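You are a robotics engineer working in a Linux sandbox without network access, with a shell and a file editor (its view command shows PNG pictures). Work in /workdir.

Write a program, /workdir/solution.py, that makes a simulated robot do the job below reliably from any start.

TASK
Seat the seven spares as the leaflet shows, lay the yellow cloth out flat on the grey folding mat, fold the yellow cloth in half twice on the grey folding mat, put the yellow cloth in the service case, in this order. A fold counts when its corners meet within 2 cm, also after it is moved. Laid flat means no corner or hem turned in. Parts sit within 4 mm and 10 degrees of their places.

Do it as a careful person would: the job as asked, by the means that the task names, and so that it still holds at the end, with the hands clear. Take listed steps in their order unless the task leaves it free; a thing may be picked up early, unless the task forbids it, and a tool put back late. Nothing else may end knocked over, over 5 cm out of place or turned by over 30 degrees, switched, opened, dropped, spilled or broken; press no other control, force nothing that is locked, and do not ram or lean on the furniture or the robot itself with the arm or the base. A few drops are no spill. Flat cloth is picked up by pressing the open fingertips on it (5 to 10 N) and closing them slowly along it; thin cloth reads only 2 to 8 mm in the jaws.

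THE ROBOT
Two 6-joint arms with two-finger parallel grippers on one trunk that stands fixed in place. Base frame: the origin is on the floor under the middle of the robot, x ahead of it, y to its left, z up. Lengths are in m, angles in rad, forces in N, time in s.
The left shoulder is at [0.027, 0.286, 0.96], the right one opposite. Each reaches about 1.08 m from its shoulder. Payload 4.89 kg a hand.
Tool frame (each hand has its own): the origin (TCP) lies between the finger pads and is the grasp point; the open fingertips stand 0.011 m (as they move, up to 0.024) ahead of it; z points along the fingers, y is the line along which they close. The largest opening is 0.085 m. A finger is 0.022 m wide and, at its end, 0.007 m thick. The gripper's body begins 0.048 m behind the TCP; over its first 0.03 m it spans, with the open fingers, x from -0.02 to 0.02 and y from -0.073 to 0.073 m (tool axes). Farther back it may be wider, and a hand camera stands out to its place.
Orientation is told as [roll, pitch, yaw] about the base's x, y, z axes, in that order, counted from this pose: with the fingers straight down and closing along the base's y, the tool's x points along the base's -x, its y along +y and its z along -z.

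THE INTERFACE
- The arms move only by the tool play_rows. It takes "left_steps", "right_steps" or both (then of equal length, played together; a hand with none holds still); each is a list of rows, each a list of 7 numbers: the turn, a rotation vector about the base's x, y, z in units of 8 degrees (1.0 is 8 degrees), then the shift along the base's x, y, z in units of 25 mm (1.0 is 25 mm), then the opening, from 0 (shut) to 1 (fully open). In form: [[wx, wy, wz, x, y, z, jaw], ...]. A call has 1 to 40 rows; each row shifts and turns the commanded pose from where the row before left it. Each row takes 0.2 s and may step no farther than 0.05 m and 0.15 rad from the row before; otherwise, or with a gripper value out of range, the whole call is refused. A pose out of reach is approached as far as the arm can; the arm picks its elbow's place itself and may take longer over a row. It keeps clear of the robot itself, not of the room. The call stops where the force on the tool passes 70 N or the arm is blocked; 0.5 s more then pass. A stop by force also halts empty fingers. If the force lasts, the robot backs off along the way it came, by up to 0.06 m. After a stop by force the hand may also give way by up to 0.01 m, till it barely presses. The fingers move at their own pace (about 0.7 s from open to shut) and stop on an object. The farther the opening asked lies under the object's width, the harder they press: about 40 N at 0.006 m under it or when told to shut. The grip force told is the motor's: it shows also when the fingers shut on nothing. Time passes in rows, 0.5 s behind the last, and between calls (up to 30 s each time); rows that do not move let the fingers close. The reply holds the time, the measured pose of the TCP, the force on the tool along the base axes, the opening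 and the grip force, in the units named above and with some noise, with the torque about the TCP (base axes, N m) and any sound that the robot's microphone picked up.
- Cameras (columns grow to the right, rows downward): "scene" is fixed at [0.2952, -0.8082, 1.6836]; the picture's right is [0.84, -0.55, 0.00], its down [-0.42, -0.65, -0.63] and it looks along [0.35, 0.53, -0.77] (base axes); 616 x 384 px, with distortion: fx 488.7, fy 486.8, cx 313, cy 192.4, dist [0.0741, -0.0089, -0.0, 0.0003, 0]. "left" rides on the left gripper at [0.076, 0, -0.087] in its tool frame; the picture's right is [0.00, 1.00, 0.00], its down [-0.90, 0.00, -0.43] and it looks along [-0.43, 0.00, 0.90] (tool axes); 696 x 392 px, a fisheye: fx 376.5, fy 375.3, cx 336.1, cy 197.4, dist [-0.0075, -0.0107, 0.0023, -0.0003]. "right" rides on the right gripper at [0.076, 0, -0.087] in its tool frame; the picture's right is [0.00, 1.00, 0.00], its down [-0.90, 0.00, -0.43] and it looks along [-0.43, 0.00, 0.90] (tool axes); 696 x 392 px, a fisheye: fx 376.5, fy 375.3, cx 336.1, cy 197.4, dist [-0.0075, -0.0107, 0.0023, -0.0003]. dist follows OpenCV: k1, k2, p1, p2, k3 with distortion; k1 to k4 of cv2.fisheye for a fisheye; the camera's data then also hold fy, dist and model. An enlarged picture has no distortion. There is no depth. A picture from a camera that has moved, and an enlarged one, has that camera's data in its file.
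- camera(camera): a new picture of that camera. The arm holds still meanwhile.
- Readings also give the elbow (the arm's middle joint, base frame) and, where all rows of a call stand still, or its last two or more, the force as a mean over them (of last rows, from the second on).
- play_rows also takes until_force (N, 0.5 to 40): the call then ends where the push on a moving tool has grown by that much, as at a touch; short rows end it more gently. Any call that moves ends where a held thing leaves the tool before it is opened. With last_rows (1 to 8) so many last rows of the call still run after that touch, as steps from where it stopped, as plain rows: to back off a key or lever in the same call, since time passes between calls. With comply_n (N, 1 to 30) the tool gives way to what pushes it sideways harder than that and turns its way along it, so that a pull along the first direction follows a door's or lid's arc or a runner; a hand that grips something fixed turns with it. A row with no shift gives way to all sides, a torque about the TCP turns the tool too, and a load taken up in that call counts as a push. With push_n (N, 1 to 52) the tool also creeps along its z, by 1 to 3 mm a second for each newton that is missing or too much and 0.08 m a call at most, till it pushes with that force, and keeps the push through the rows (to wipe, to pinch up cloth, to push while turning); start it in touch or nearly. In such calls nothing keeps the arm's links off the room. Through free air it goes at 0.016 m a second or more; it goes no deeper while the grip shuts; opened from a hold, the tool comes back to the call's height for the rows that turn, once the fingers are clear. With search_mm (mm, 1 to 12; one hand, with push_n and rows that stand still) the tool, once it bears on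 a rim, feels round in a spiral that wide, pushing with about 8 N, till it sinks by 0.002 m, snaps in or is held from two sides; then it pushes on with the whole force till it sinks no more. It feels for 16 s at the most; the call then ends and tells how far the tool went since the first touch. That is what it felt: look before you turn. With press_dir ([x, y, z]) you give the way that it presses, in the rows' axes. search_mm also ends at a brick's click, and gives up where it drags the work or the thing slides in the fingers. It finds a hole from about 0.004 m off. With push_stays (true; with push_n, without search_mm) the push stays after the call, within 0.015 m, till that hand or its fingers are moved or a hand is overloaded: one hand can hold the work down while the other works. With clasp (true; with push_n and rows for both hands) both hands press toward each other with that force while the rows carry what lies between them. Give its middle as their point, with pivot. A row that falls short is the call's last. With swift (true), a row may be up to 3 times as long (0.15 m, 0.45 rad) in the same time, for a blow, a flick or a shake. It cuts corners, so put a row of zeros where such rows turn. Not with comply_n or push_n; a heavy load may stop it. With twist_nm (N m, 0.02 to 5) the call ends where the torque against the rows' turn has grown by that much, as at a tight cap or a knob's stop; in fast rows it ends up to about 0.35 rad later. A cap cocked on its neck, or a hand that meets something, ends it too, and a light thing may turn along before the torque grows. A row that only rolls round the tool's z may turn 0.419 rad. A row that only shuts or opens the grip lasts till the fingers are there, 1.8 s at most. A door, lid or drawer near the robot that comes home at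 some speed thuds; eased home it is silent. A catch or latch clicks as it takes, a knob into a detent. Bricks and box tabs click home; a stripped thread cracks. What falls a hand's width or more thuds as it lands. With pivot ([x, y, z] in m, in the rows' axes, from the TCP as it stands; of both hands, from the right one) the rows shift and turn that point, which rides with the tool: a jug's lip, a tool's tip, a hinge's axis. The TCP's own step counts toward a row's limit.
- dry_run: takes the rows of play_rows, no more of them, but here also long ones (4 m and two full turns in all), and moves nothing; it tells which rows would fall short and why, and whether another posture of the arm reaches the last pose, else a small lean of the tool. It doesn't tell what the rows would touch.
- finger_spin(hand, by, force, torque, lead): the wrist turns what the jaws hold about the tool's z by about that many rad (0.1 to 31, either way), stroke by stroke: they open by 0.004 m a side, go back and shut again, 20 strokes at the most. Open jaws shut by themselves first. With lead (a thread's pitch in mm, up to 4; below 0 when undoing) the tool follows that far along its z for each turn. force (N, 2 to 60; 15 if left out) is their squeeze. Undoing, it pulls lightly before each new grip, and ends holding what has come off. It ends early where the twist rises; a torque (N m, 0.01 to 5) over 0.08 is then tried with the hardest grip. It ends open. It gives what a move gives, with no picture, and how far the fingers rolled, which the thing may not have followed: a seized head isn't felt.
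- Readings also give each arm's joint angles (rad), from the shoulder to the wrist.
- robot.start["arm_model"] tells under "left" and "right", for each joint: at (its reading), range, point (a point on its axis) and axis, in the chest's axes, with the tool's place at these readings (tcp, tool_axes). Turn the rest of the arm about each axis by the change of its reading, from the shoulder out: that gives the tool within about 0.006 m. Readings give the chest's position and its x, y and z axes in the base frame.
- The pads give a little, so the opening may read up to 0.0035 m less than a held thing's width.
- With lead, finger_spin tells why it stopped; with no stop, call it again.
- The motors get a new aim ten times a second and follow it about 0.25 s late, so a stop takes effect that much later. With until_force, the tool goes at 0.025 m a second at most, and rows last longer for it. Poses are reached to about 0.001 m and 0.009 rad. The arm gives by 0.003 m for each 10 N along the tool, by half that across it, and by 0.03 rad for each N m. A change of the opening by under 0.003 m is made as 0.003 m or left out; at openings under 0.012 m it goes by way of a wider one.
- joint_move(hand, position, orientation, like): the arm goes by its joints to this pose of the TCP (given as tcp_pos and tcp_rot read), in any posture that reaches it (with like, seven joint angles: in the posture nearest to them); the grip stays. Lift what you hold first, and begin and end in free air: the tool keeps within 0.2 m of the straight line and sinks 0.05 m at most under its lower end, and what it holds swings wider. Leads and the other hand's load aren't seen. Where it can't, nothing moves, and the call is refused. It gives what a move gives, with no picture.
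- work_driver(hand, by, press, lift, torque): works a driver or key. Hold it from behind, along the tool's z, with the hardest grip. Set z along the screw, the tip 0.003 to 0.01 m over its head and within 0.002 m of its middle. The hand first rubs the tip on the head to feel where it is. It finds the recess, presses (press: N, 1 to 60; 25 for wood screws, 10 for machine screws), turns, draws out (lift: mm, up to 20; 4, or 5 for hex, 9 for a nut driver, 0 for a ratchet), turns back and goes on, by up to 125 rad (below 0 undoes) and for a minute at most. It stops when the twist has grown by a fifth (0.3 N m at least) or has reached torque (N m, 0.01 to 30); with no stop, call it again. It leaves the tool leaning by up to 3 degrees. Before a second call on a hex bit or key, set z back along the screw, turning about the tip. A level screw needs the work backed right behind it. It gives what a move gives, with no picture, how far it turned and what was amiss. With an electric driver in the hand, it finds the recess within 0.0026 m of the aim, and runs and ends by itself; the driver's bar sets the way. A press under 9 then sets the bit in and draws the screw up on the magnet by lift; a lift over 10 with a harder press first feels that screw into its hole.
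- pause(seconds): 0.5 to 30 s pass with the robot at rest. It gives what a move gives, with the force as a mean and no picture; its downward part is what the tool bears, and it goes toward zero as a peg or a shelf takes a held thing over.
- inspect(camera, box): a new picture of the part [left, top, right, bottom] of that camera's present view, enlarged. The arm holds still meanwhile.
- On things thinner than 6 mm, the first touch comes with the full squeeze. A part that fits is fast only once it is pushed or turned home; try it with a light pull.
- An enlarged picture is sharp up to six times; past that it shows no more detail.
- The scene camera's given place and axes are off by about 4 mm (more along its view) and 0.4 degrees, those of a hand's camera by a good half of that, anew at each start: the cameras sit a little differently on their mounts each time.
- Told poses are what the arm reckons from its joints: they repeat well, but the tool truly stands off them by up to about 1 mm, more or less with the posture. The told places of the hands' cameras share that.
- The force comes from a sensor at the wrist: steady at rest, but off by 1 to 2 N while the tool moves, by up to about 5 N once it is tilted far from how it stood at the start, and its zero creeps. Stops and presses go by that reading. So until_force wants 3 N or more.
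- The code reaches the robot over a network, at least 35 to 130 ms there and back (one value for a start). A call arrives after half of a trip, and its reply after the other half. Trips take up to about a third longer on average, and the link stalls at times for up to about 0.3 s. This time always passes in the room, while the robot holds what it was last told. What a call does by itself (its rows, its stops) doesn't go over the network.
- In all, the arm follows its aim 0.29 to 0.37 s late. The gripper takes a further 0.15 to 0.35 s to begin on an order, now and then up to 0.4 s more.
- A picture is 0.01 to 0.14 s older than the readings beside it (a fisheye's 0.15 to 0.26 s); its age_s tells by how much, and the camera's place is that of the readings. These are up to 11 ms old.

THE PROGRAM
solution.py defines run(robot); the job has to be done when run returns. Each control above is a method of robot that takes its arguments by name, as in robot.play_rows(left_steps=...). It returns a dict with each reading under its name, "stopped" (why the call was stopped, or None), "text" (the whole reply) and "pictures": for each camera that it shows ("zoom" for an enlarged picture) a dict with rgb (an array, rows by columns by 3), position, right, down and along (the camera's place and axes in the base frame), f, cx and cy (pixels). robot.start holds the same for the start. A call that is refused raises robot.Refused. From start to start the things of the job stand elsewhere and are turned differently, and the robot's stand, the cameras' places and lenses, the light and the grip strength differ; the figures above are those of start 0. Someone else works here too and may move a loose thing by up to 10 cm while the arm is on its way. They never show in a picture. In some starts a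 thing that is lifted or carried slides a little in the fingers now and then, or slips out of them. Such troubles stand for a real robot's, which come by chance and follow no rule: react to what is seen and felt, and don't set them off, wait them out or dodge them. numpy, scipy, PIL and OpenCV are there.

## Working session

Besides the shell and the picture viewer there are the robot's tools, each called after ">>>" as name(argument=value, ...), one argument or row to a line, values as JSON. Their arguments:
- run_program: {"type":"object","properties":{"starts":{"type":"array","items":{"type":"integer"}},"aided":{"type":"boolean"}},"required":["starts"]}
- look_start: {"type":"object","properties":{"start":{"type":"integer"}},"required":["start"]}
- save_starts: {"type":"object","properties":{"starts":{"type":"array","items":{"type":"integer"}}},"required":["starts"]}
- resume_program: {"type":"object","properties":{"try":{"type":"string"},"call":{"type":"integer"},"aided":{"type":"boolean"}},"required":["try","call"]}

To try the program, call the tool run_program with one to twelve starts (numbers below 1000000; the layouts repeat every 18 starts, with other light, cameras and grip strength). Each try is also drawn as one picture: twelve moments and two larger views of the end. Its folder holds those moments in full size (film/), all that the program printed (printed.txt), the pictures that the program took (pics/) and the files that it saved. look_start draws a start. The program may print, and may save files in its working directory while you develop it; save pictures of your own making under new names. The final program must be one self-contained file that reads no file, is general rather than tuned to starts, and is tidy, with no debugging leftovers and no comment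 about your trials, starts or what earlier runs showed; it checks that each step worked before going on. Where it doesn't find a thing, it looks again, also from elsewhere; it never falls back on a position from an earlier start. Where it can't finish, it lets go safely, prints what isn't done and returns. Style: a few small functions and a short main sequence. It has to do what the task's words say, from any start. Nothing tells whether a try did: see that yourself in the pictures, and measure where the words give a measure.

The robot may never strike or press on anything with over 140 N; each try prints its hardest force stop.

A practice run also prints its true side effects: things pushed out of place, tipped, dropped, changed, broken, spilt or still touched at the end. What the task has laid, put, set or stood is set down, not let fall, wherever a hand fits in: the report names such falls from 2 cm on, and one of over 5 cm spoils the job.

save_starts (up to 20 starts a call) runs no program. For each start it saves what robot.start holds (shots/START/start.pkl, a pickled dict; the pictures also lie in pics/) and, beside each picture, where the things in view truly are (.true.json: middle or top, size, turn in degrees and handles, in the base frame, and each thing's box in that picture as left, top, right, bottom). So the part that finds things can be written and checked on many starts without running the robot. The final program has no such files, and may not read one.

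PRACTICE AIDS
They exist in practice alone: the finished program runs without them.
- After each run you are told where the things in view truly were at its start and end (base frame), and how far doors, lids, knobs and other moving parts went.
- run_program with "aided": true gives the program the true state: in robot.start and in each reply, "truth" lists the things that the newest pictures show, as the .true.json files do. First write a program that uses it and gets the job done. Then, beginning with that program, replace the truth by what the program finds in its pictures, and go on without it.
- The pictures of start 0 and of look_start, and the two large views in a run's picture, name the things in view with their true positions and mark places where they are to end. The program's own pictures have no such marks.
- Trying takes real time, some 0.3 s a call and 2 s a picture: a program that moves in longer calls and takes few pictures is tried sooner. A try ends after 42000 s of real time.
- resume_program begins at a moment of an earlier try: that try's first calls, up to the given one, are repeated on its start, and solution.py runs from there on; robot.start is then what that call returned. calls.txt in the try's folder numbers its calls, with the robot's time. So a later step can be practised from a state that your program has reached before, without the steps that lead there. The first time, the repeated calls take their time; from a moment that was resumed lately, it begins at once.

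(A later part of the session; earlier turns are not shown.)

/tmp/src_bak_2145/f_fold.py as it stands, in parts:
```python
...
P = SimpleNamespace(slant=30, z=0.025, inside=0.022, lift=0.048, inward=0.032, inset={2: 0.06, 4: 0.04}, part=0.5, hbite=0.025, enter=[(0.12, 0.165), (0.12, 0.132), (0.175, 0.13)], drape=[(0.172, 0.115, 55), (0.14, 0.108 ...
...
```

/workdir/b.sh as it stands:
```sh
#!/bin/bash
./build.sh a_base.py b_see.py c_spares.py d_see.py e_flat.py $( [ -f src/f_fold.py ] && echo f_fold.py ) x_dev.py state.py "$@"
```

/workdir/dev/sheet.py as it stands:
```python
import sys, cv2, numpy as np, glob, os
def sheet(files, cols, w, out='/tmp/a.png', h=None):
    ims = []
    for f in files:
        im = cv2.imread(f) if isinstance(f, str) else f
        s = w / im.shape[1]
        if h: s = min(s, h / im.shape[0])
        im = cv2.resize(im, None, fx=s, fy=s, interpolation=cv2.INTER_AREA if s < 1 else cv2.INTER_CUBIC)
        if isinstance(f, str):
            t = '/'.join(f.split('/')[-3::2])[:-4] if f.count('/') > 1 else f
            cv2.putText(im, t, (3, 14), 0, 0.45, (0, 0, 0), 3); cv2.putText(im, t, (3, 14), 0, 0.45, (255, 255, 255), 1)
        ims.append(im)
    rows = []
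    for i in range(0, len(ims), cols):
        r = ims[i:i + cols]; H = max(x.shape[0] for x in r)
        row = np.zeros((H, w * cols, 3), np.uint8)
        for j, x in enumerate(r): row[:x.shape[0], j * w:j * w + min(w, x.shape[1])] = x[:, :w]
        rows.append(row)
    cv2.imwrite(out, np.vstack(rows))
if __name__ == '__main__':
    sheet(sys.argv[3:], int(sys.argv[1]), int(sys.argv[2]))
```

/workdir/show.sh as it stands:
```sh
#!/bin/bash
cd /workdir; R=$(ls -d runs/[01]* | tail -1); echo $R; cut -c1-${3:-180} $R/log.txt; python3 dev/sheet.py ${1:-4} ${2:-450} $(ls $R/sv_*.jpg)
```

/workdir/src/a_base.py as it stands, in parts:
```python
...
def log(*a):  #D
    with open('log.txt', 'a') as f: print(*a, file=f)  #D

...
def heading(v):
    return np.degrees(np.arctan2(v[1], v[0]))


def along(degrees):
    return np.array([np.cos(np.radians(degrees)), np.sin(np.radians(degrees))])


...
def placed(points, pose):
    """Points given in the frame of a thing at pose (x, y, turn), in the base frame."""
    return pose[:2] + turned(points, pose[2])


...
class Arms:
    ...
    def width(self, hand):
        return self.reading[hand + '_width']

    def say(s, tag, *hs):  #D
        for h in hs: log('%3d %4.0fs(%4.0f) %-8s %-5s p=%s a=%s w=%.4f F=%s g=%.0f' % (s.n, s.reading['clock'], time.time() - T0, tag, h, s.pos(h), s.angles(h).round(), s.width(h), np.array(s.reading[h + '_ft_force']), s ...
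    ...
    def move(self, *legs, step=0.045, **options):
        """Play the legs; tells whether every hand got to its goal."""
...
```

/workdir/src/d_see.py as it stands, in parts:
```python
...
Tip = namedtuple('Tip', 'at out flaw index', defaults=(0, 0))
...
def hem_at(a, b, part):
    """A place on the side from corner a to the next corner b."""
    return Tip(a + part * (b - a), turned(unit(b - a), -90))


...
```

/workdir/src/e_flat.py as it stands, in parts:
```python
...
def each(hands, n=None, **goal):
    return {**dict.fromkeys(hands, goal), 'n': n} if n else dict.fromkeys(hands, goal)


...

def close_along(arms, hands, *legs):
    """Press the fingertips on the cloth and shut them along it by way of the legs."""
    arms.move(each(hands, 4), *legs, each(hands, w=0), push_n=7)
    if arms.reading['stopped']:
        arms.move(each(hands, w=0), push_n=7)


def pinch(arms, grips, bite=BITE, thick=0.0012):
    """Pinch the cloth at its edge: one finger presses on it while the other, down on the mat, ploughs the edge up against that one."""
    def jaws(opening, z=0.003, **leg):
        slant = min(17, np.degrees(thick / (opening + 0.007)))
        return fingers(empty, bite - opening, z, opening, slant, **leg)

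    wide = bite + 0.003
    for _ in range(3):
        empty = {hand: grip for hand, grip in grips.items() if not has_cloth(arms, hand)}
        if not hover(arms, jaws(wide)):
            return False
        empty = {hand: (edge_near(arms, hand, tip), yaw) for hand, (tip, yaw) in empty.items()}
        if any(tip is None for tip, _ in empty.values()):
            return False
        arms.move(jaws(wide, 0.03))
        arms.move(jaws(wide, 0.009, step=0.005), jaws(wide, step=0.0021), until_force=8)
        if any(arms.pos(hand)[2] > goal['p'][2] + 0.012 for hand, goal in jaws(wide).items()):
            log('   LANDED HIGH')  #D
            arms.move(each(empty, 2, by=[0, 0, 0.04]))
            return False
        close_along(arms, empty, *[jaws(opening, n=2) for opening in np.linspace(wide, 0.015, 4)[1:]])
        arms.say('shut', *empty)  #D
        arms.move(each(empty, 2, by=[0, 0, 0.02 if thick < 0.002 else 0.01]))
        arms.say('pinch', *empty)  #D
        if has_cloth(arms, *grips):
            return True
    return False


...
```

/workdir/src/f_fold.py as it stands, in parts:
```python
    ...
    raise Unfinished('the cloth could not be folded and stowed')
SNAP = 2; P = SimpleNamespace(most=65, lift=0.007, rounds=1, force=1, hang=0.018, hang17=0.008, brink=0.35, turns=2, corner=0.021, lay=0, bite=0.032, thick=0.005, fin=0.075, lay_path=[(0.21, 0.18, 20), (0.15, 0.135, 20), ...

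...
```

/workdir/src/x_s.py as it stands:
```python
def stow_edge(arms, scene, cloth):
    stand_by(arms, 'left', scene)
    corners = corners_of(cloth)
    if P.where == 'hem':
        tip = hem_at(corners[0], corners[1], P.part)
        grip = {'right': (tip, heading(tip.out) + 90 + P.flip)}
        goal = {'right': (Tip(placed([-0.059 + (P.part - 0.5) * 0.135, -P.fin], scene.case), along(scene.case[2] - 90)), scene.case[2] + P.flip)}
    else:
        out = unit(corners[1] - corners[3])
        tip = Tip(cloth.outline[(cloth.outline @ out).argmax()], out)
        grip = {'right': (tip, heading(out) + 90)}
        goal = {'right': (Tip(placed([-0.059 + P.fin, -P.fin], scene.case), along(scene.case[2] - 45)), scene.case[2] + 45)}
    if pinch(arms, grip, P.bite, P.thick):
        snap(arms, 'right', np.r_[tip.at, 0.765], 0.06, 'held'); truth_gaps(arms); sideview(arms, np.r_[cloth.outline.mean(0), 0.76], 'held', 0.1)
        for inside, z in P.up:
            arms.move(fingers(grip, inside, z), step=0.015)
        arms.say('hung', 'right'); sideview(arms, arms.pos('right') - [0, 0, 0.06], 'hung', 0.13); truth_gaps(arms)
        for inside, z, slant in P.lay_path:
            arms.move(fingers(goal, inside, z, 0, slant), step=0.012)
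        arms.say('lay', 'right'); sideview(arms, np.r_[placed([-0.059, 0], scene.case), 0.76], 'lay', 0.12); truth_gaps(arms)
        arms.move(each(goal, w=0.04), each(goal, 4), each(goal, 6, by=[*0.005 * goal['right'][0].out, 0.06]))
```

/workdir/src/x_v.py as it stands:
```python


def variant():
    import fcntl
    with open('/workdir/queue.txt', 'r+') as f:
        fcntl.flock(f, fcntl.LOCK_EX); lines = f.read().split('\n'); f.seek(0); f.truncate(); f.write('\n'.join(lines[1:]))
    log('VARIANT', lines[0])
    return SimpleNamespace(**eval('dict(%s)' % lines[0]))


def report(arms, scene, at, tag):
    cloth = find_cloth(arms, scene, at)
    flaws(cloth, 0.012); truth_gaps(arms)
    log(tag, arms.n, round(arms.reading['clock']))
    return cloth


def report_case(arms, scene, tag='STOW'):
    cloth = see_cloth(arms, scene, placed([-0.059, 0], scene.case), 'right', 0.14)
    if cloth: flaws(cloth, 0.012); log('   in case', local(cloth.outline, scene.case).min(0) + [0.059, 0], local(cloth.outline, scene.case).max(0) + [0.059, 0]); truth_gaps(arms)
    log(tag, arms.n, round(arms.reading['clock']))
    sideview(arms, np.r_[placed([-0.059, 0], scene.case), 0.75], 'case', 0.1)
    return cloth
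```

```bash
cd /workdir; ./show.sh 4 450 200
```

```text
runs/119_start103
VARIANT s=103, op='e', where='open', fin=0.07, bite=0.035, thick=0.005, up=[(0.05, 0.06), (0.1, 0.14), (0.15, 0.21)], lay_path=[(0.21, 0.21, 0), (0.21, 0.18, 0), (0.15, 0.135, 0), (0.09, 0.08, 0), (0.
   cloth 5 left area 0.26 0.26 [[0.776, 0.043, 0.746], [0.776, 0.044, 0.755], [0.773, 0.041, 0.755], [0.776, 0.044, 0.743]]
   flaws [] sides [0.1394 0.1409 0.139  0.1403] diag [0.198 0.197]
   GAPS [9, 13, 4, 3, 10, 12] 2d [1, 4, 4, 1, 4, 0] z [ 3. 12. 12.  0.] 0.26
START 5 432
   edge right [-2.4]
 12  450s(  41) shut     right p=[0.7625 0.0605 0.7681] a=[44.  0. 13.] w=0.0065 F=[0.8 0.5 7. ] g=5
 13  452s(  47) pinch    right p=[0.7621 0.0608 0.7746] a=[44.  0. 13.] w=0.0032 F=[-0.6  0.2  0.6] g=23
   snap 15 held 0.25 [[0.757, 0.062, 0.753], [0.758, 0.059, 0.763], [0.756, 0.054, 0.779], [0.77, 0.047, 0.743]]
   GAPS [10, 39, 17, 22, 27, 26] 2d [3, 16, 5, 20, 8, 17] z [10. 20. 36.  0.] 0.25
   side 17 held [[[0.757, 0.062, 0.753], [0.758, 0.059, 0.763], [0.756, 0.054, 0.779], [0.77, 0.047, 0.743]]]
 20  458s(  69) hung     right p=[0.672  0.1488 0.9764] a=[44. -0.  0.] w=0.0032 F=[-0.1 -0.1 -0.2] g=23
   side 21 hung [[[0.67, 0.146, 0.955], [0.669, 0.145, 0.964], [0.665, 0.143, 0.981], [0.686, 0.048, 0.743]]]
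   GAPS [9, 257, 18, 234, 27, 242] 2d [1, 97, 4, 99, 6, 98] z [212. 221. 238.   0.] 0.16
 26  470s( 110) lay      right p=[ 0.7049 -0.1463  0.7814] a=[45.  0. -0.] w=0.0032 F=[-0.6  0.5  0.3] g=24
   side 27 lay [[[0.703, -0.149, 0.76], [0.703, -0.15, 0.769], [0.698, -0.152, 0.785], [0.68, -0.177, 0.745]]]
   GAPS [9, 50, 17, 39, 26, 43] 2d [1, 31, 5, 36, 6, 35] z [17. 26. 42.  2.] 0.26
   cloth 31 right area 0.27 0.27 [[0.721, -0.166, 0.745], [0.718, -0.171, 0.753], [0.719, -0.177, 0.765], [0.679, -0.178, 0.745]]
   flaws [([0.605, -0.033], 126, 39), ([0.567, -0.165], -147, 20)] sides [0.1631 0.143  0.1332 0.1328] diag [0.214 0.188]
   in case [-0.0857 -0.0809] [0.0797 0.0719]
   GAPS [10, 45, 13, 44, 23, 40] 2d [6, 40, 6, 44, 11, 40] z [ 2. 10. 22.  2.] 0.27
STOW 31 478
   side 32 case [[[0.721, -0.166, 0.745], [0.718, -0.171, 0.753], [0.719, -0.177, 0.765], [0.679, -0.178, 0.745]]]
```

View /tmp/a.png

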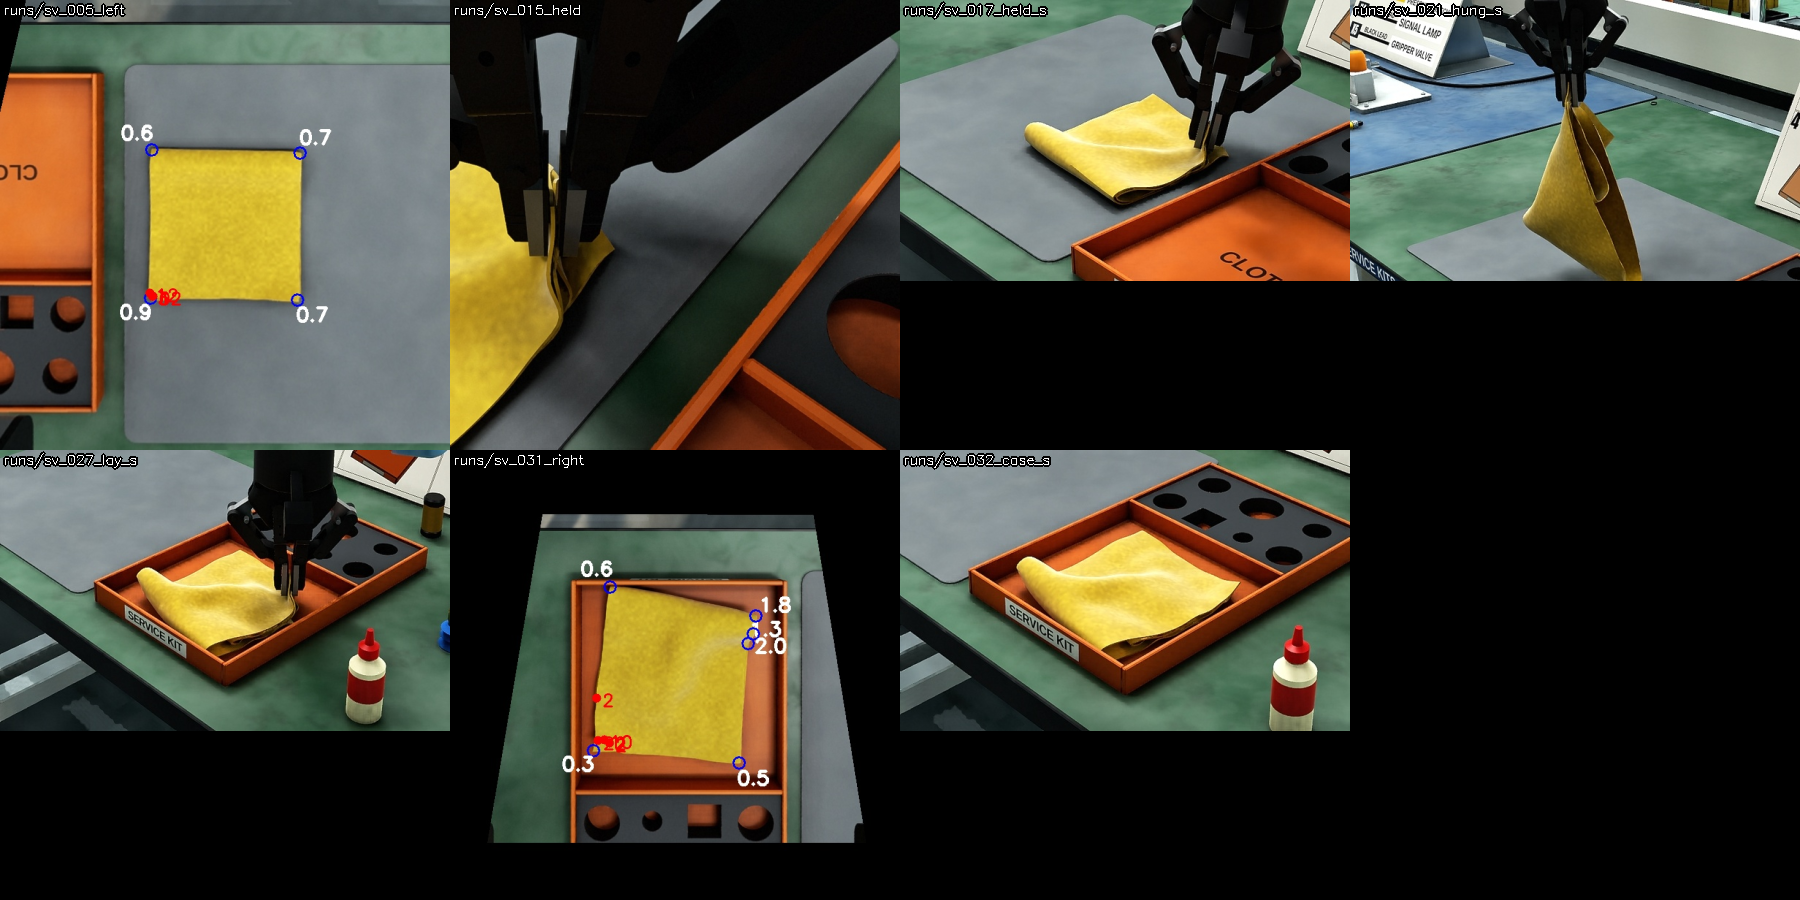

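```bash
cd /workdir; python3 - <<'EOF'
s=open('/workdir/src/x_s.py').read()
s=s.replace("    else:\n        out = unit","""    elif P.where == 'crease':
        tip = hem_at(corners[3], corners[2], P.part); tip = tip._replace(out=-tip.out)
        grip = {'right': (tip, heading(tip.out) - 90)}
        goal = {'right': (Tip(placed([-0.059 + (P.part - 0.5) * 0.135, P.fin], scene.case), along(scene.case[2] + 90)), scene.case[2])}
    else:
        out = unit""")
open('/workdir/src/x_s.py','w').write(s)
s=open('/workdir/src/e_flat.py').read()
s=s.replace("    wide = bite + 0.003\n","    wide = bite + 0.003 + 0.004 * (thick > 0.002)\n")
open('/workdir/src/e_flat.py','w').write(s)
EOF
./b.sh x_v.py x_s.py m_h1.py
cat > queue.txt <<'EOF'
s=103, op='e', where='crease', part=0.5, fin=0.07, bite=0.032, thick=0.005, up=[(0.045, 0.06), (0.09, 0.15)], lay_path=[(0.27, 0.16, 0), (0.27, 0.13, 0), (0.19, 0.085, 0), (0.08, 0.06, 0), (0.034, 0.035, 0), (0.03, 0.014, 0)]
s=103, op='e', where='hem', part=0.75, flip=0, fin=0.07, bite=0.032, thick=0.005, up=[(0.02, 0.04)], lay_path=[(0.1, 0.04, 0), (0.025, 0.035, 0), (0.032, 0.014, 0)]
EOF
```

```text
1774 solution.py
```

>>> resume_program(
  try="107_start103",
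  call=216,
  aided=true,
)

```text
start 103: the program ran to its end; ended at 479 s after 32 calls; force stops 0; side effects: none; picture: runs/120_start103/film.png
truly, at the start (base frame, m): oil bottle middle [0.629, -0.302, 0.782], turned 110.0 degrees; grease pot middle [0.757, -0.445, 0.762], turned -88.0 degrees; filter cartridge middle [0.938, -0.156, 0.764], turned -130.0 degrees; spare relay middle [0.847, -0.306, 0.762], turned -53.0 degrees; shock absorber middle [0.693, -0.402, 0.77], turned -120.0 degrees; suction cup middle [0.921, -0.241, 0.761], turned -131.0 degrees; suction cup middle [0.77, -0.298, 0.761], turned 11.0 degrees; yellow cloth middle [0.667, 0.476, 0.757], its own corners [[0.698, 0.539, 0.741], [0.663, 0.471, 0.741], [0.618, 0.352, 0.748], [0.591, 0.523, 0.741]], 27% lying open; grey folding mat top [0.738, 0.193, 0.742], turned -90.0 degrees; case top [0.661, -0.1, 0.744], turned -90.0 degrees; service case middle [0.72, -0.1, 0.752], turned -90.0 degrees
truly, at the end (base frame, m): oil bottle middle [0.629, -0.302, 0.782], turned 110.0 degrees; grease pot middle [0.757, -0.445, 0.762], turned -88.0 degrees; filter cartridge middle [0.938, -0.156, 0.764], turned -130.0 degrees; spare relay middle [0.847, -0.306, 0.762], turned -53.0 degrees; shock absorber middle [0.693, -0.402, 0.77], turned -120.0 degrees; suction cup middle [0.921, -0.241, 0.761], turned -131.0 degrees; suction cup middle [0.77, -0.298, 0.761], turned 11.0 degrees; yellow cloth middle [0.66, -0.109, 0.749], its own corners [[0.729, -0.167, 0.745], [0.727, -0.166, 0.754], [0.73, -0.167, 0.756], [0.698, -0.191, 0.748]], 28% lying open; grey folding mat top [0.738, 0.193, 0.742], turned -90.0 degrees; case top [0.661, -0.1, 0.744], turned -90.0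 degrees; service case middle [0.72, -0.1, 0.752], turned -90.0 degrees; yellow plug middle [0.712, 0.864, 0.747], turned -90.0 degrees
```

```bash
cd /workdir; ./show.sh 4 450 200
```

```text
runs/120_start103
VARIANT s=103, op='e', where='crease', part=0.5, fin=0.07, bite=0.032, thick=0.005, up=[(0.045, 0.06), (0.09, 0.15)], lay_path=[(0.27, 0.16, 0), (0.27, 0.13, 0), (0.19, 0.085, 0), (0.08, 0.06, 0), (0.
   cloth 5 left area 0.26 0.26 [[0.776, 0.043, 0.746], [0.776, 0.044, 0.755], [0.773, 0.041, 0.755], [0.776, 0.044, 0.743]]
   flaws [] sides [0.1393 0.1409 0.139  0.1403] diag [0.198 0.197]
   GAPS [9, 13, 4, 3, 10, 12] 2d [1, 4, 4, 1, 4, 0] z [ 3. 12. 12.  0.] 0.26
START 5 432
   edge right [-1.2]
 12  450s(  49) shut     right p=[0.7101 0.1606 0.7676] a=[ -0.   0. -11.] w=0.0079 F=[0.4 1.8 6.6] g=5
 13  451s(  54) pinch    right p=[0.7091 0.1594 0.7732] a=[ -0.   0. -11.] w=0.0076 F=[0.2 0.2 0. ] g=5
   snap 15 held 0.23 [[0.777, 0.044, 0.746], [0.776, 0.045, 0.755], [0.773, 0.042, 0.755], [0.776, 0.044, 0.743]]
   GAPS [9, 13, 4, 3, 10, 12] 2d [1, 4, 4, 1, 4, 1] z [ 3. 12. 12.  0.] 0.23
   side 17 held [[[0.777, 0.044, 0.746], [0.776, 0.045, 0.755], [0.773, 0.042, 0.755], [0.776, 0.044, 0.743]]]
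 19  456s(  74) hung     right p=[0.7092 0.0914 0.9163] a=[-0.  0.  0.] w=0.0076 F=[0.2 0.3 0. ] g=4
   side 20 hung [[[0.764, 0.083, 0.773], [0.755, 0.074, 0.778], [0.776, 0.067, 0.784], [0.751, 0.1, 0.747]]]
   GAPS [14, 56, 23, 34, 23, 41] 2d [13, 41, 22, 21, 20, 26] z [30. 35. 41.  4.] 0.09
 26  473s( 125) lay      right p=[ 0.6604 -0.0614  0.7803] a=[-0. -0. -0.] w=0.0076 F=[ 0.3 -0.3  1.2] g=4
   side 27 lay [[[0.729, -0.167, 0.745], [0.727, -0.167, 0.754], [0.73, -0.167, 0.756], [0.698, -0.191, 0.748]]]
   GAPS [9, 41, 4, 39, 11, 38] 2d [2, 40, 3, 39, 1, 38] z [ 2. 11. 13.  5.] 0.26
   cloth 31 right area 0.28 0.28 [[0.729, -0.167, 0.745], [0.727, -0.166, 0.754], [0.73, -0.167, 0.756], [0.698, -0.191, 0.748]]
   flaws [([0.733, -0.189], -45, 52), ([0.585, -0.184], -138, 19)] sides [0.1497 0.1533 0.1342 0.1477] diag [0.206 0.208]
   in case [-0.0767 -0.0931] [0.0751 0.0691]
   GAPS [9, 41, 4, 39, 11, 39] 2d [2, 40, 3, 39, 1, 38] z [ 2. 11. 13.  5.] 0.28
STOW 31 479
   side 32 case [[[0.729, -0.167, 0.745], [0.727, -0.166, 0.754], [0.73, -0.167, 0.756], [0.698, -0.191, 0.748]]]
```

View /tmp/a.png

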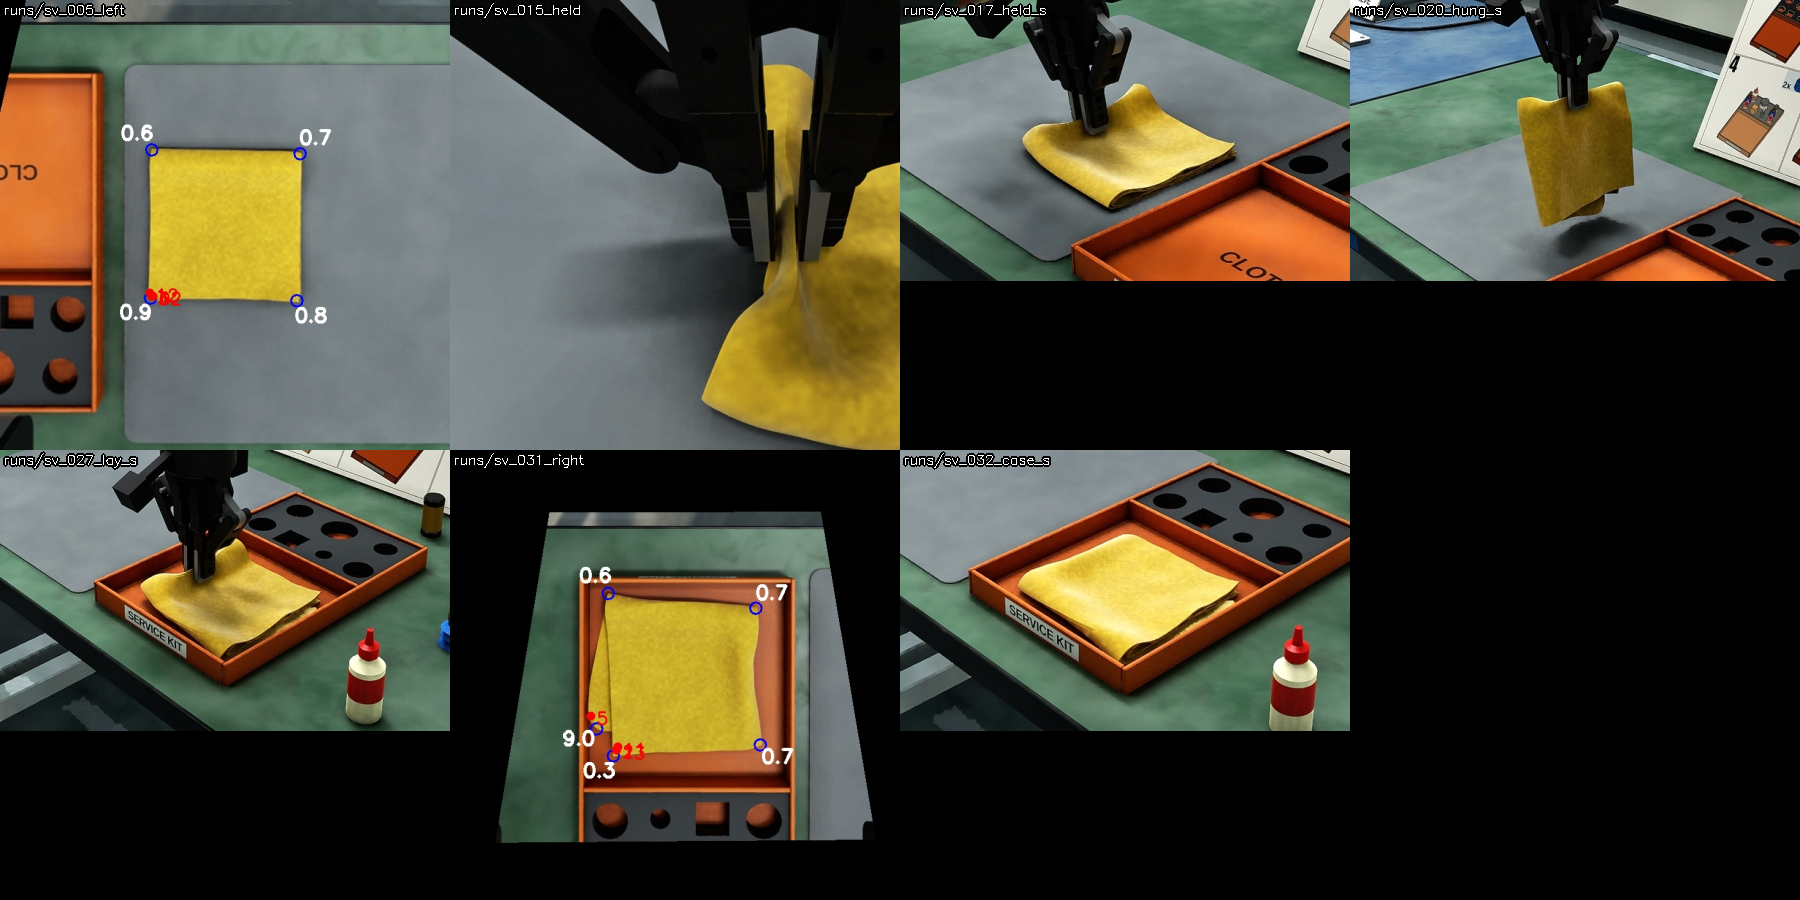

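```bash
cd /workdir; python3 - <<'EOF'
s=open('/workdir/src/e_flat.py').read()
s=s.replace("""        arms.move(each(hands, w=0), push_n=7)

""","""        arms.move(each(hands, w=0), push_n=7)
    tighten(arms, hands, push_n=7)

""",1)
s=s.replace("def close_along(arms","""def tighten(arms, hands, **options):
    \"\"\"Jaws stop at the first resistance, so that a soft pleat which gives way is held loosely: ease them and shut them again.\"\"\"
    for _ in range(3):
        loose = [hand for hand in hands if arms.width(hand) > 0.004 and arms.reading[hand + '_finger_force'] < 15]
        arms.say('tighten', *loose)  #D
        if loose:
            arms.move({hand: dict(w=arms.width(hand) + P.ease) for hand in loose}, each(loose, w=0), each(loose, 2), **options)


def close_along(arms""",1)
open('/workdir/src/e_flat.py','w').write(s)
s=open('/workdir/src/f_fold.py').read()
s=s.replace("P = SimpleNamespace(most=65,","P = SimpleNamespace(ease=0.003, most=65,")
open('/workdir/src/f_fold.py','w').write(s)
EOF
./b.sh x_v.py x_s.py m_h1.py
cat > queue.txt <<'EOF'
s=103, op='e', where='crease', part=0.5, fin=0.07, bite=0.032, thick=0.005, up=[(0.045, 0.06), (0.09, 0.15)], lay_path=[(0.27, 0.16, 0), (0.27, 0.13, 0), (0.19, 0.085, 0), (0.08, 0.06, 0), (0.034, 0.035, 0), (0.03, 0.014, 0)]
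s=103, op='e', where='hem', part=0.75, flip=0, fin=0.07, bite=0.032, thick=0.005, up=[(0.02, 0.04)], lay_path=[(0.1, 0.04, 0), (0.025, 0.035, 0), (0.032, 0.014, 0)]
EOF
```

```text
1784 solution.py
```

>>> resume_program(
  try="107_start103",
  call=216,
  aided=true,
)

```text
start 103: the program ran to its end; ended at 483 s after 34 calls; force stops 0; side effects: none; picture: runs/121_start103/film.png
truly, at the start (base frame, m): oil bottle middle [0.629, -0.302, 0.782], turned 110.0 degrees; grease pot middle [0.757, -0.445, 0.762], turned -88.0 degrees; filter cartridge middle [0.938, -0.156, 0.764], turned -130.0 degrees; spare relay middle [0.847, -0.306, 0.762], turned -53.0 degrees; shock absorber middle [0.693, -0.402, 0.77], turned -120.0 degrees; suction cup middle [0.921, -0.241, 0.761], turned -131.0 degrees; suction cup middle [0.77, -0.298, 0.761], turned 11.0 degrees; yellow cloth middle [0.667, 0.476, 0.757], its own corners [[0.698, 0.539, 0.741], [0.663, 0.471, 0.741], [0.618, 0.352, 0.748], [0.591, 0.523, 0.741]], 27% lying open; grey folding mat top [0.738, 0.193, 0.742], turned -90.0 degrees; case top [0.661, -0.1, 0.744], turned -90.0 degrees; service case middle [0.72, -0.1, 0.752], turned -90.0 degrees
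truly, at the end (base frame, m): oil bottle middle [0.629, -0.302, 0.782], turned 110.0 degrees; grease pot middle [0.757, -0.445, 0.762], turned -88.0 degrees; filter cartridge middle [0.938, -0.156, 0.764], turned -130.0 degrees; spare relay middle [0.847, -0.306, 0.762], turned -53.0 degrees; shock absorber middle [0.693, -0.402, 0.77], turned -120.0 degrees; suction cup middle [0.921, -0.241, 0.761], turned -131.0 degrees; suction cup middle [0.77, -0.298, 0.761], turned 11.0 degrees; yellow cloth middle [0.661, -0.107, 0.749], its own corners [[0.731, -0.165, 0.745], [0.729, -0.164, 0.753], [0.732, -0.165, 0.756], [0.697, -0.189, 0.745]], 28% lying open; grey folding mat top [0.738, 0.193, 0.742], turned -90.0 degrees; case top [0.661, -0.1, 0.744], turned -90.0 degrees; service case middle [0.72, -0.1, 0.752], turned -90.0 degrees; yellow plug middle [0.712, 0.864, 0.747], turned -90.0 degrees
```

```bash
cd /workdir; ./show.sh 4 450 200
```

```text
runs/121_start103
VARIANT s=103, op='e', where='crease', part=0.5, fin=0.07, bite=0.032, thick=0.005, up=[(0.045, 0.06), (0.09, 0.15)], lay_path=[(0.27, 0.16, 0), (0.27, 0.13, 0), (0.19, 0.085, 0), (0.08, 0.06, 0), (0.
   cloth 5 left area 0.26 0.26 [[0.776, 0.043, 0.746], [0.776, 0.044, 0.755], [0.773, 0.041, 0.755], [0.776, 0.044, 0.743]]
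   flaws [] sides [0.1393 0.1409 0.1389 0.1402] diag [0.198 0.198]
   GAPS [9, 13, 4, 3, 10, 12] 2d [1, 4, 4, 1, 4, 0] z [ 3. 12. 12.  0.] 0.26
START 5 432
   edge right [-1.2]
 12  450s(  56) tighten  right p=[0.7094 0.1607 0.7675] a=[  0.  -0. -11.] w=0.0076 F=[-0.3  3.3  7.1] g=7
 13  452s(  69) tighten  right p=[0.7096 0.1599 0.7676] a=[  0.  -0. -11.] w=0.0072 F=[-1.4 -0.4  7.4] g=14
 14  454s(  77) shut     right p=[0.7098 0.1599 0.7677] a=[  0.   0. -11.] w=0.0065 F=[-0.6 -0.4  7.3] g=24
 15  455s(  84) pinch    right p=[0.7094 0.1593 0.7737] a=[  0.  -0. -11.] w=0.0065 F=[ 0.2  0.2 -0.4] g=24
   snap 17 held 0.23 [[0.778, 0.046, 0.746], [0.777, 0.046, 0.755], [0.775, 0.043, 0.755], [0.776, 0.044, 0.743]]
   GAPS [9, 12, 4, 4, 10, 12] 2d [1, 1, 4, 3, 4, 2] z [ 3. 12. 12.  0.] 0.23
   side 19 held [[[0.778, 0.046, 0.746], [0.777, 0.046, 0.755], [0.775, 0.043, 0.755], [0.776, 0.044, 0.743]]]
 21  460s( 107) hung     right p=[0.7093 0.0913 0.9171] a=[-0. -0.  0.] w=0.0061 F=[ 0.7 -0.2 -0.4] g=24
   side 22 hung [[[0.768, 0.084, 0.776], [0.763, 0.075, 0.781], [0.776, 0.073, 0.788], [0.751, 0.099, 0.749]]]
   GAPS [11, 53, 15, 35, 18, 42] 2d [10, 36, 13, 23, 14, 27] z [33. 38. 45.  6.] 0.09
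 28  476s( 182) lay      right p=[ 0.6607 -0.0613  0.7803] a=[-0. -0.  0.] w=0.0061 F=[ 0.6 -0.2  0.5] g=24
   side 29 lay [[[0.731, -0.165, 0.745], [0.729, -0.165, 0.753], [0.732, -0.165, 0.756], [0.697, -0.189, 0.745]]]
   GAPS [8, 44, 4, 42, 11, 41] 2d [2, 42, 3, 42, 1, 40] z [ 2. 10. 13.  2.] 0.26
   cloth 33 right area 0.28 0.28 [[0.731, -0.165, 0.745], [0.729, -0.164, 0.753], [0.732, -0.165, 0.756], [0.697, -0.189, 0.745]]
   flaws [([0.735, -0.186], -44, 50), ([0.585, -0.185], -137, 23)] sides [0.1518 0.1527 0.1338 0.1498] diag [0.209 0.207]
   in case [-0.077  -0.0935] [0.0769 0.0721]
   GAPS [8, 44, 4, 42, 11, 41] 2d [2, 42, 3, 42, 1, 41] z [ 2. 10. 13.  2.] 0.28
STOW 33 483
   side 34 case [[[0.731, -0.165, 0.745], [0.729, -0.164, 0.753], [0.732, -0.165, 0.756], [0.697, -0.189, 0.745]]]
```

View /tmp/a.png

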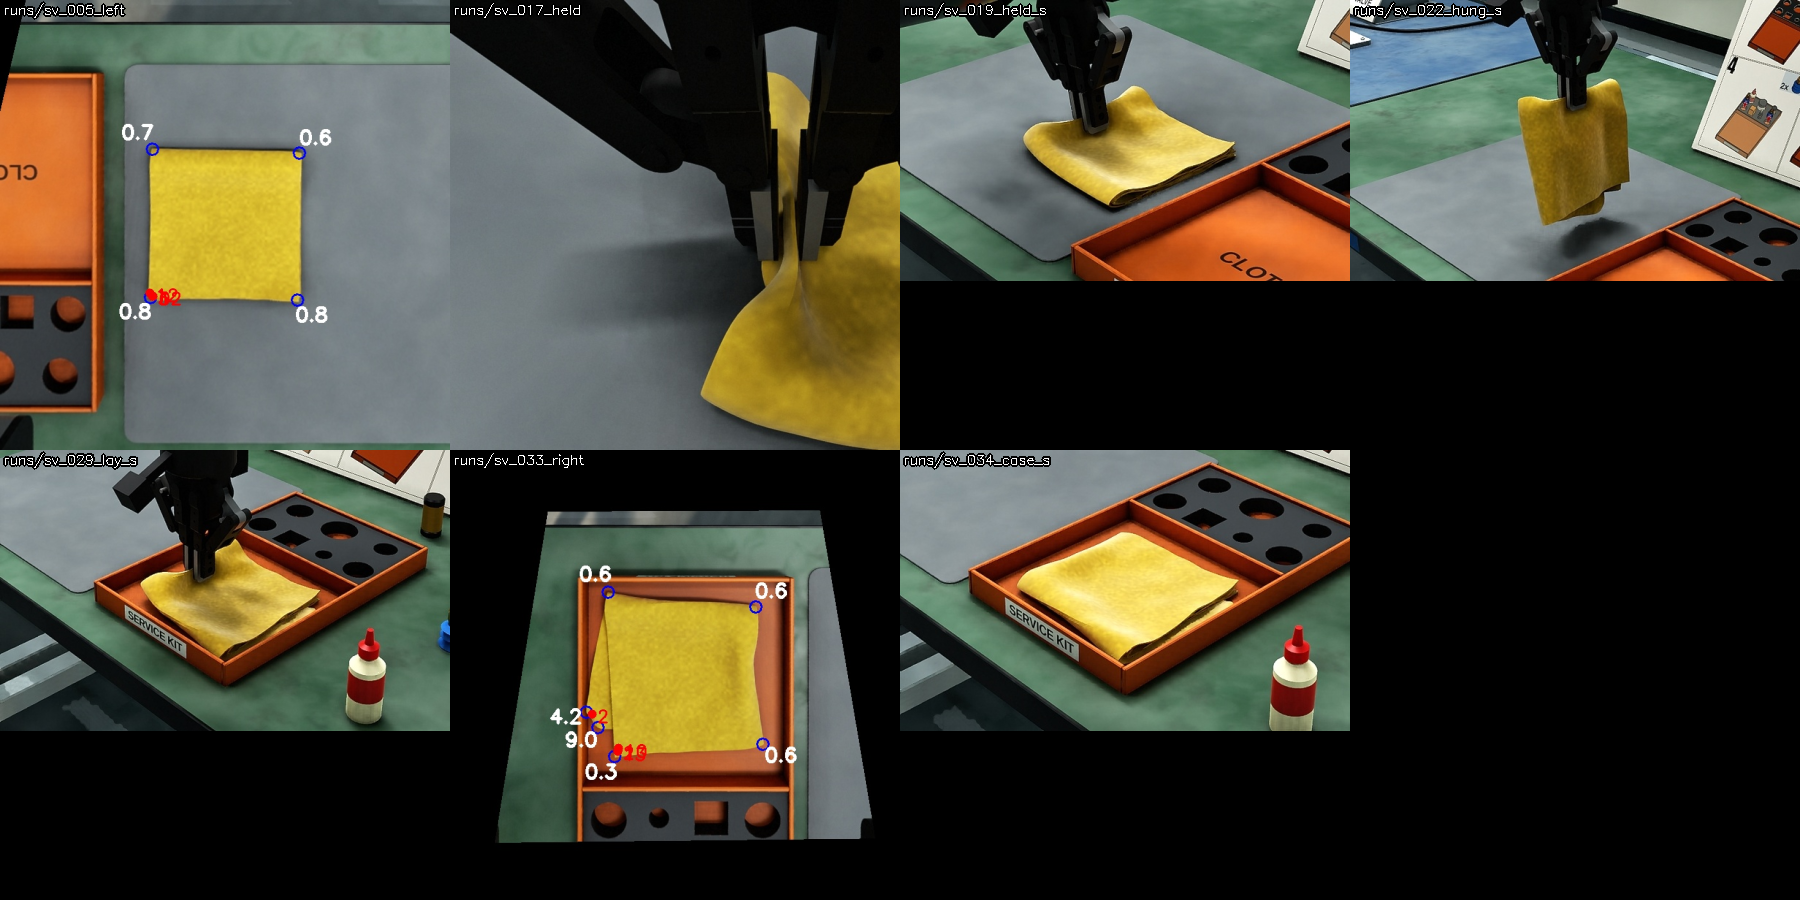

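```bash
cd /workdir; cat > queue.txt <<'EOF'
s=103, op='e', where='crease', part=0.5, fin=0.07, bite=0.047, thick=0.005, up=[(0.06, 0.06), (0.09, 0.14)], lay_path=[(0.27, 0.15, 0), (0.27, 0.12, 0), (0.19, 0.08, 0), (0.09, 0.06, 0), (0.049, 0.035, 0), (0.045, 0.014, 0)]
s=103, op='e', where='crease', part=0.5, fin=0.07, bite=0.02, thick=0.005, up=[(0.035, 0.06), (0.09, 0.16)], lay_path=[(0.27, 0.17, 0), (0.27, 0.135, 0), (0.19, 0.085, 0), (0.07, 0.06, 0), (0.024, 0.035, 0), (0.02, 0.014, 0)]
s=103, op='e', where='hem', part=0.75, flip=0, fin=0.07, bite=0.047, thick=0.005, up=[(0.035, 0.04)], lay_path=[(0.1, 0.04, 0), (0.04, 0.035, 0), (0.047, 0.014, 0)]
EOF
cat > showlast.sh <<'EOF'
#!/bin/bash
# showlast.sh N cols width chars pattern
cd /workdir; F=""
for R in $(ls -d runs/[01]* | tail -$1); do echo $R; grep -E "${5:-.}" $R/log.txt | cut -c1-${4:-180}; F="$F $(ls $R/sv_*.jpg | grep -E "${6:-.}")"; done
python3 dev/sheet.py ${2:-4} ${3:-450} $F
EOF
chmod +x showlast.sh
```

```text
(no output)
```

>>> resume_program(
  try="107_start103",
  call=216,
  aided=true,
)

```text
start 103: the program ran to its end; ended at 475 s after 32 calls; force stops 0; side effects: none; picture: runs/122_start103/film.png
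truly, at the start (base frame, m): oil bottle middle [0.629, -0.302, 0.782], turned 110.0 degrees; grease pot middle [0.757, -0.445, 0.762], turned -88.0 degrees; filter cartridge middle [0.938, -0.156, 0.764], turned -130.0 degrees; spare relay middle [0.847, -0.306, 0.762], turned -53.0 degrees; shock absorber middle [0.693, -0.402, 0.77], turned -120.0 degrees; suction cup middle [0.921, -0.241, 0.761], turned -131.0 degrees; suction cup middle [0.77, -0.298, 0.761], turned 11.0 degrees; yellow cloth middle [0.667, 0.476, 0.757], its own corners [[0.698, 0.539, 0.741], [0.663, 0.471, 0.741], [0.618, 0.352, 0.748], [0.591, 0.523, 0.741]], 27% lying open; grey folding mat top [0.738, 0.193, 0.742], turned -90.0 degrees; case top [0.661, -0.1, 0.744], turned -90.0 degrees; service case middle [0.72, -0.1, 0.752], turned -90.0 degrees
truly, at the end (base frame, m): oil bottle middle [0.629, -0.302, 0.782], turned 110.0 degrees; grease pot middle [0.757, -0.445, 0.762], turned -88.0 degrees; filter cartridge middle [0.938, -0.156, 0.764], turned -130.0 degrees; spare relay middle [0.847, -0.306, 0.762], turned -53.0 degrees; shock absorber middle [0.693, -0.402, 0.77], turned -120.0 degrees; suction cup middle [0.921, -0.241, 0.761], turned -131.0 degrees; suction cup middle [0.77, -0.298, 0.761], turned 11.0 degrees; yellow cloth middle [0.662, -0.114, 0.749], its own corners [[0.73, -0.179, 0.748], [0.727, -0.177, 0.758], [0.732, -0.167, 0.753], [0.717, -0.186, 0.745]], 26% lying open; grey folding mat top [0.738, 0.193, 0.742], turned -90.0 degrees; case top [0.661, -0.1, 0.744], turned -90.0 degrees; service case middle [0.72, -0.1, 0.752], turned -90.0 degrees; yellow plug middle [0.712, 0.864, 0.747], turned -90.0 degrees
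```

>>> resume_program(
  try="107_start103",
  call=216,
  aided=true,
)

```text
start 103: the program ran to its end; ended at 477 s after 32 calls; force stops 0; side effects: none; picture: runs/123_start103/film.png
truly, at the start (base frame, m): oil bottle middle [0.629, -0.302, 0.782], turned 110.0 degrees; grease pot middle [0.757, -0.445, 0.762], turned -88.0 degrees; filter cartridge middle [0.938, -0.156, 0.764], turned -130.0 degrees; spare relay middle [0.847, -0.306, 0.762], turned -53.0 degrees; shock absorber middle [0.693, -0.402, 0.77], turned -120.0 degrees; suction cup middle [0.921, -0.241, 0.761], turned -131.0 degrees; suction cup middle [0.77, -0.298, 0.761], turned 11.0 degrees; yellow cloth middle [0.667, 0.476, 0.757], its own corners [[0.698, 0.539, 0.741], [0.663, 0.471, 0.741], [0.618, 0.352, 0.748], [0.591, 0.523, 0.741]], 27% lying open; grey folding mat top [0.738, 0.193, 0.742], turned -90.0 degrees; case top [0.661, -0.1, 0.744], turned -90.0 degrees; service case middle [0.72, -0.1, 0.752], turned -90.0 degrees
truly, at the end (base frame, m): oil bottle middle [0.629, -0.302, 0.782], turned 110.0 degrees; grease pot middle [0.757, -0.445, 0.762], turned -88.0 degrees; filter cartridge middle [0.938, -0.156, 0.764], turned -130.0 degrees; spare relay middle [0.847, -0.306, 0.762], turned -53.0 degrees; shock absorber middle [0.693, -0.402, 0.77], turned -120.0 degrees; suction cup middle [0.921, -0.241, 0.761], turned -131.0 degrees; suction cup middle [0.77, -0.298, 0.761], turned 11.0 degrees; yellow cloth middle [0.656, -0.131, 0.752], its own corners [[0.645, -0.121, 0.745], [0.705, -0.167, 0.774], [0.699, -0.172, 0.777], [0.649, -0.109, 0.745]], 25% lying open; grey folding mat top [0.738, 0.193, 0.742], turned -90.0 degrees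; case top [0.661, -0.1, 0.744], turned -90.0 degrees; service case middle [0.72, -0.1, 0.752], turned -90.0 degrees; yellow plug middle [0.712, 0.864, 0.747], turned -90.0 degrees
```

>>> resume_program(
  try="107_start103",
  call=216,
  aided=true,
)

```text
start 103: the program ran to its end; ended at 462 s after 28 calls; force stops 0; side effects: none; picture: runs/124_start103/film.png
truly, at the start (base frame, m): oil bottle middle [0.629, -0.302, 0.782], turned 110.0 degrees; grease pot middle [0.757, -0.445, 0.762], turned -88.0 degrees; filter cartridge middle [0.938, -0.156, 0.764], turned -130.0 degrees; spare relay middle [0.847, -0.306, 0.762], turned -53.0 degrees; shock absorber middle [0.693, -0.402, 0.77], turned -120.0 degrees; suction cup middle [0.921, -0.241, 0.761], turned -131.0 degrees; suction cup middle [0.77, -0.298, 0.761], turned 11.0 degrees; yellow cloth middle [0.667, 0.476, 0.757], its own corners [[0.698, 0.539, 0.741], [0.663, 0.471, 0.741], [0.618, 0.352, 0.748], [0.591, 0.523, 0.741]], 27% lying open; grey folding mat top [0.738, 0.193, 0.742], turned -90.0 degrees; case top [0.661, -0.1, 0.744], turned -90.0 degrees; service case middle [0.72, -0.1, 0.752], turned -90.0 degrees
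truly, at the end (base frame, m): oil bottle middle [0.629, -0.302, 0.782], turned 110.0 degrees; grease pot middle [0.757, -0.445, 0.762], turned -88.0 degrees; filter cartridge middle [0.938, -0.156, 0.764], turned -130.0 degrees; spare relay middle [0.847, -0.306, 0.762], turned -53.0 degrees; shock absorber middle [0.693, -0.402, 0.77], turned -120.0 degrees; suction cup middle [0.921, -0.241, 0.761], turned -131.0 degrees; suction cup middle [0.77, -0.298, 0.761], turned 11.0 degrees; yellow cloth middle [0.667, -0.097, 0.748], its own corners [[0.724, -0.167, 0.75], [0.721, -0.164, 0.762], [0.717, -0.17, 0.756], [0.721, -0.169, 0.745]], 26% lying open; grey folding mat top [0.738, 0.193, 0.742], turned -90.0 degrees; case top [0.661, -0.1, 0.744], turned -90.0 degrees; service case middle [0.72, -0.1, 0.752], turned -90.0 degrees; yellow plug middle [0.712, 0.864, 0.747], turned -90.0 degrees
```

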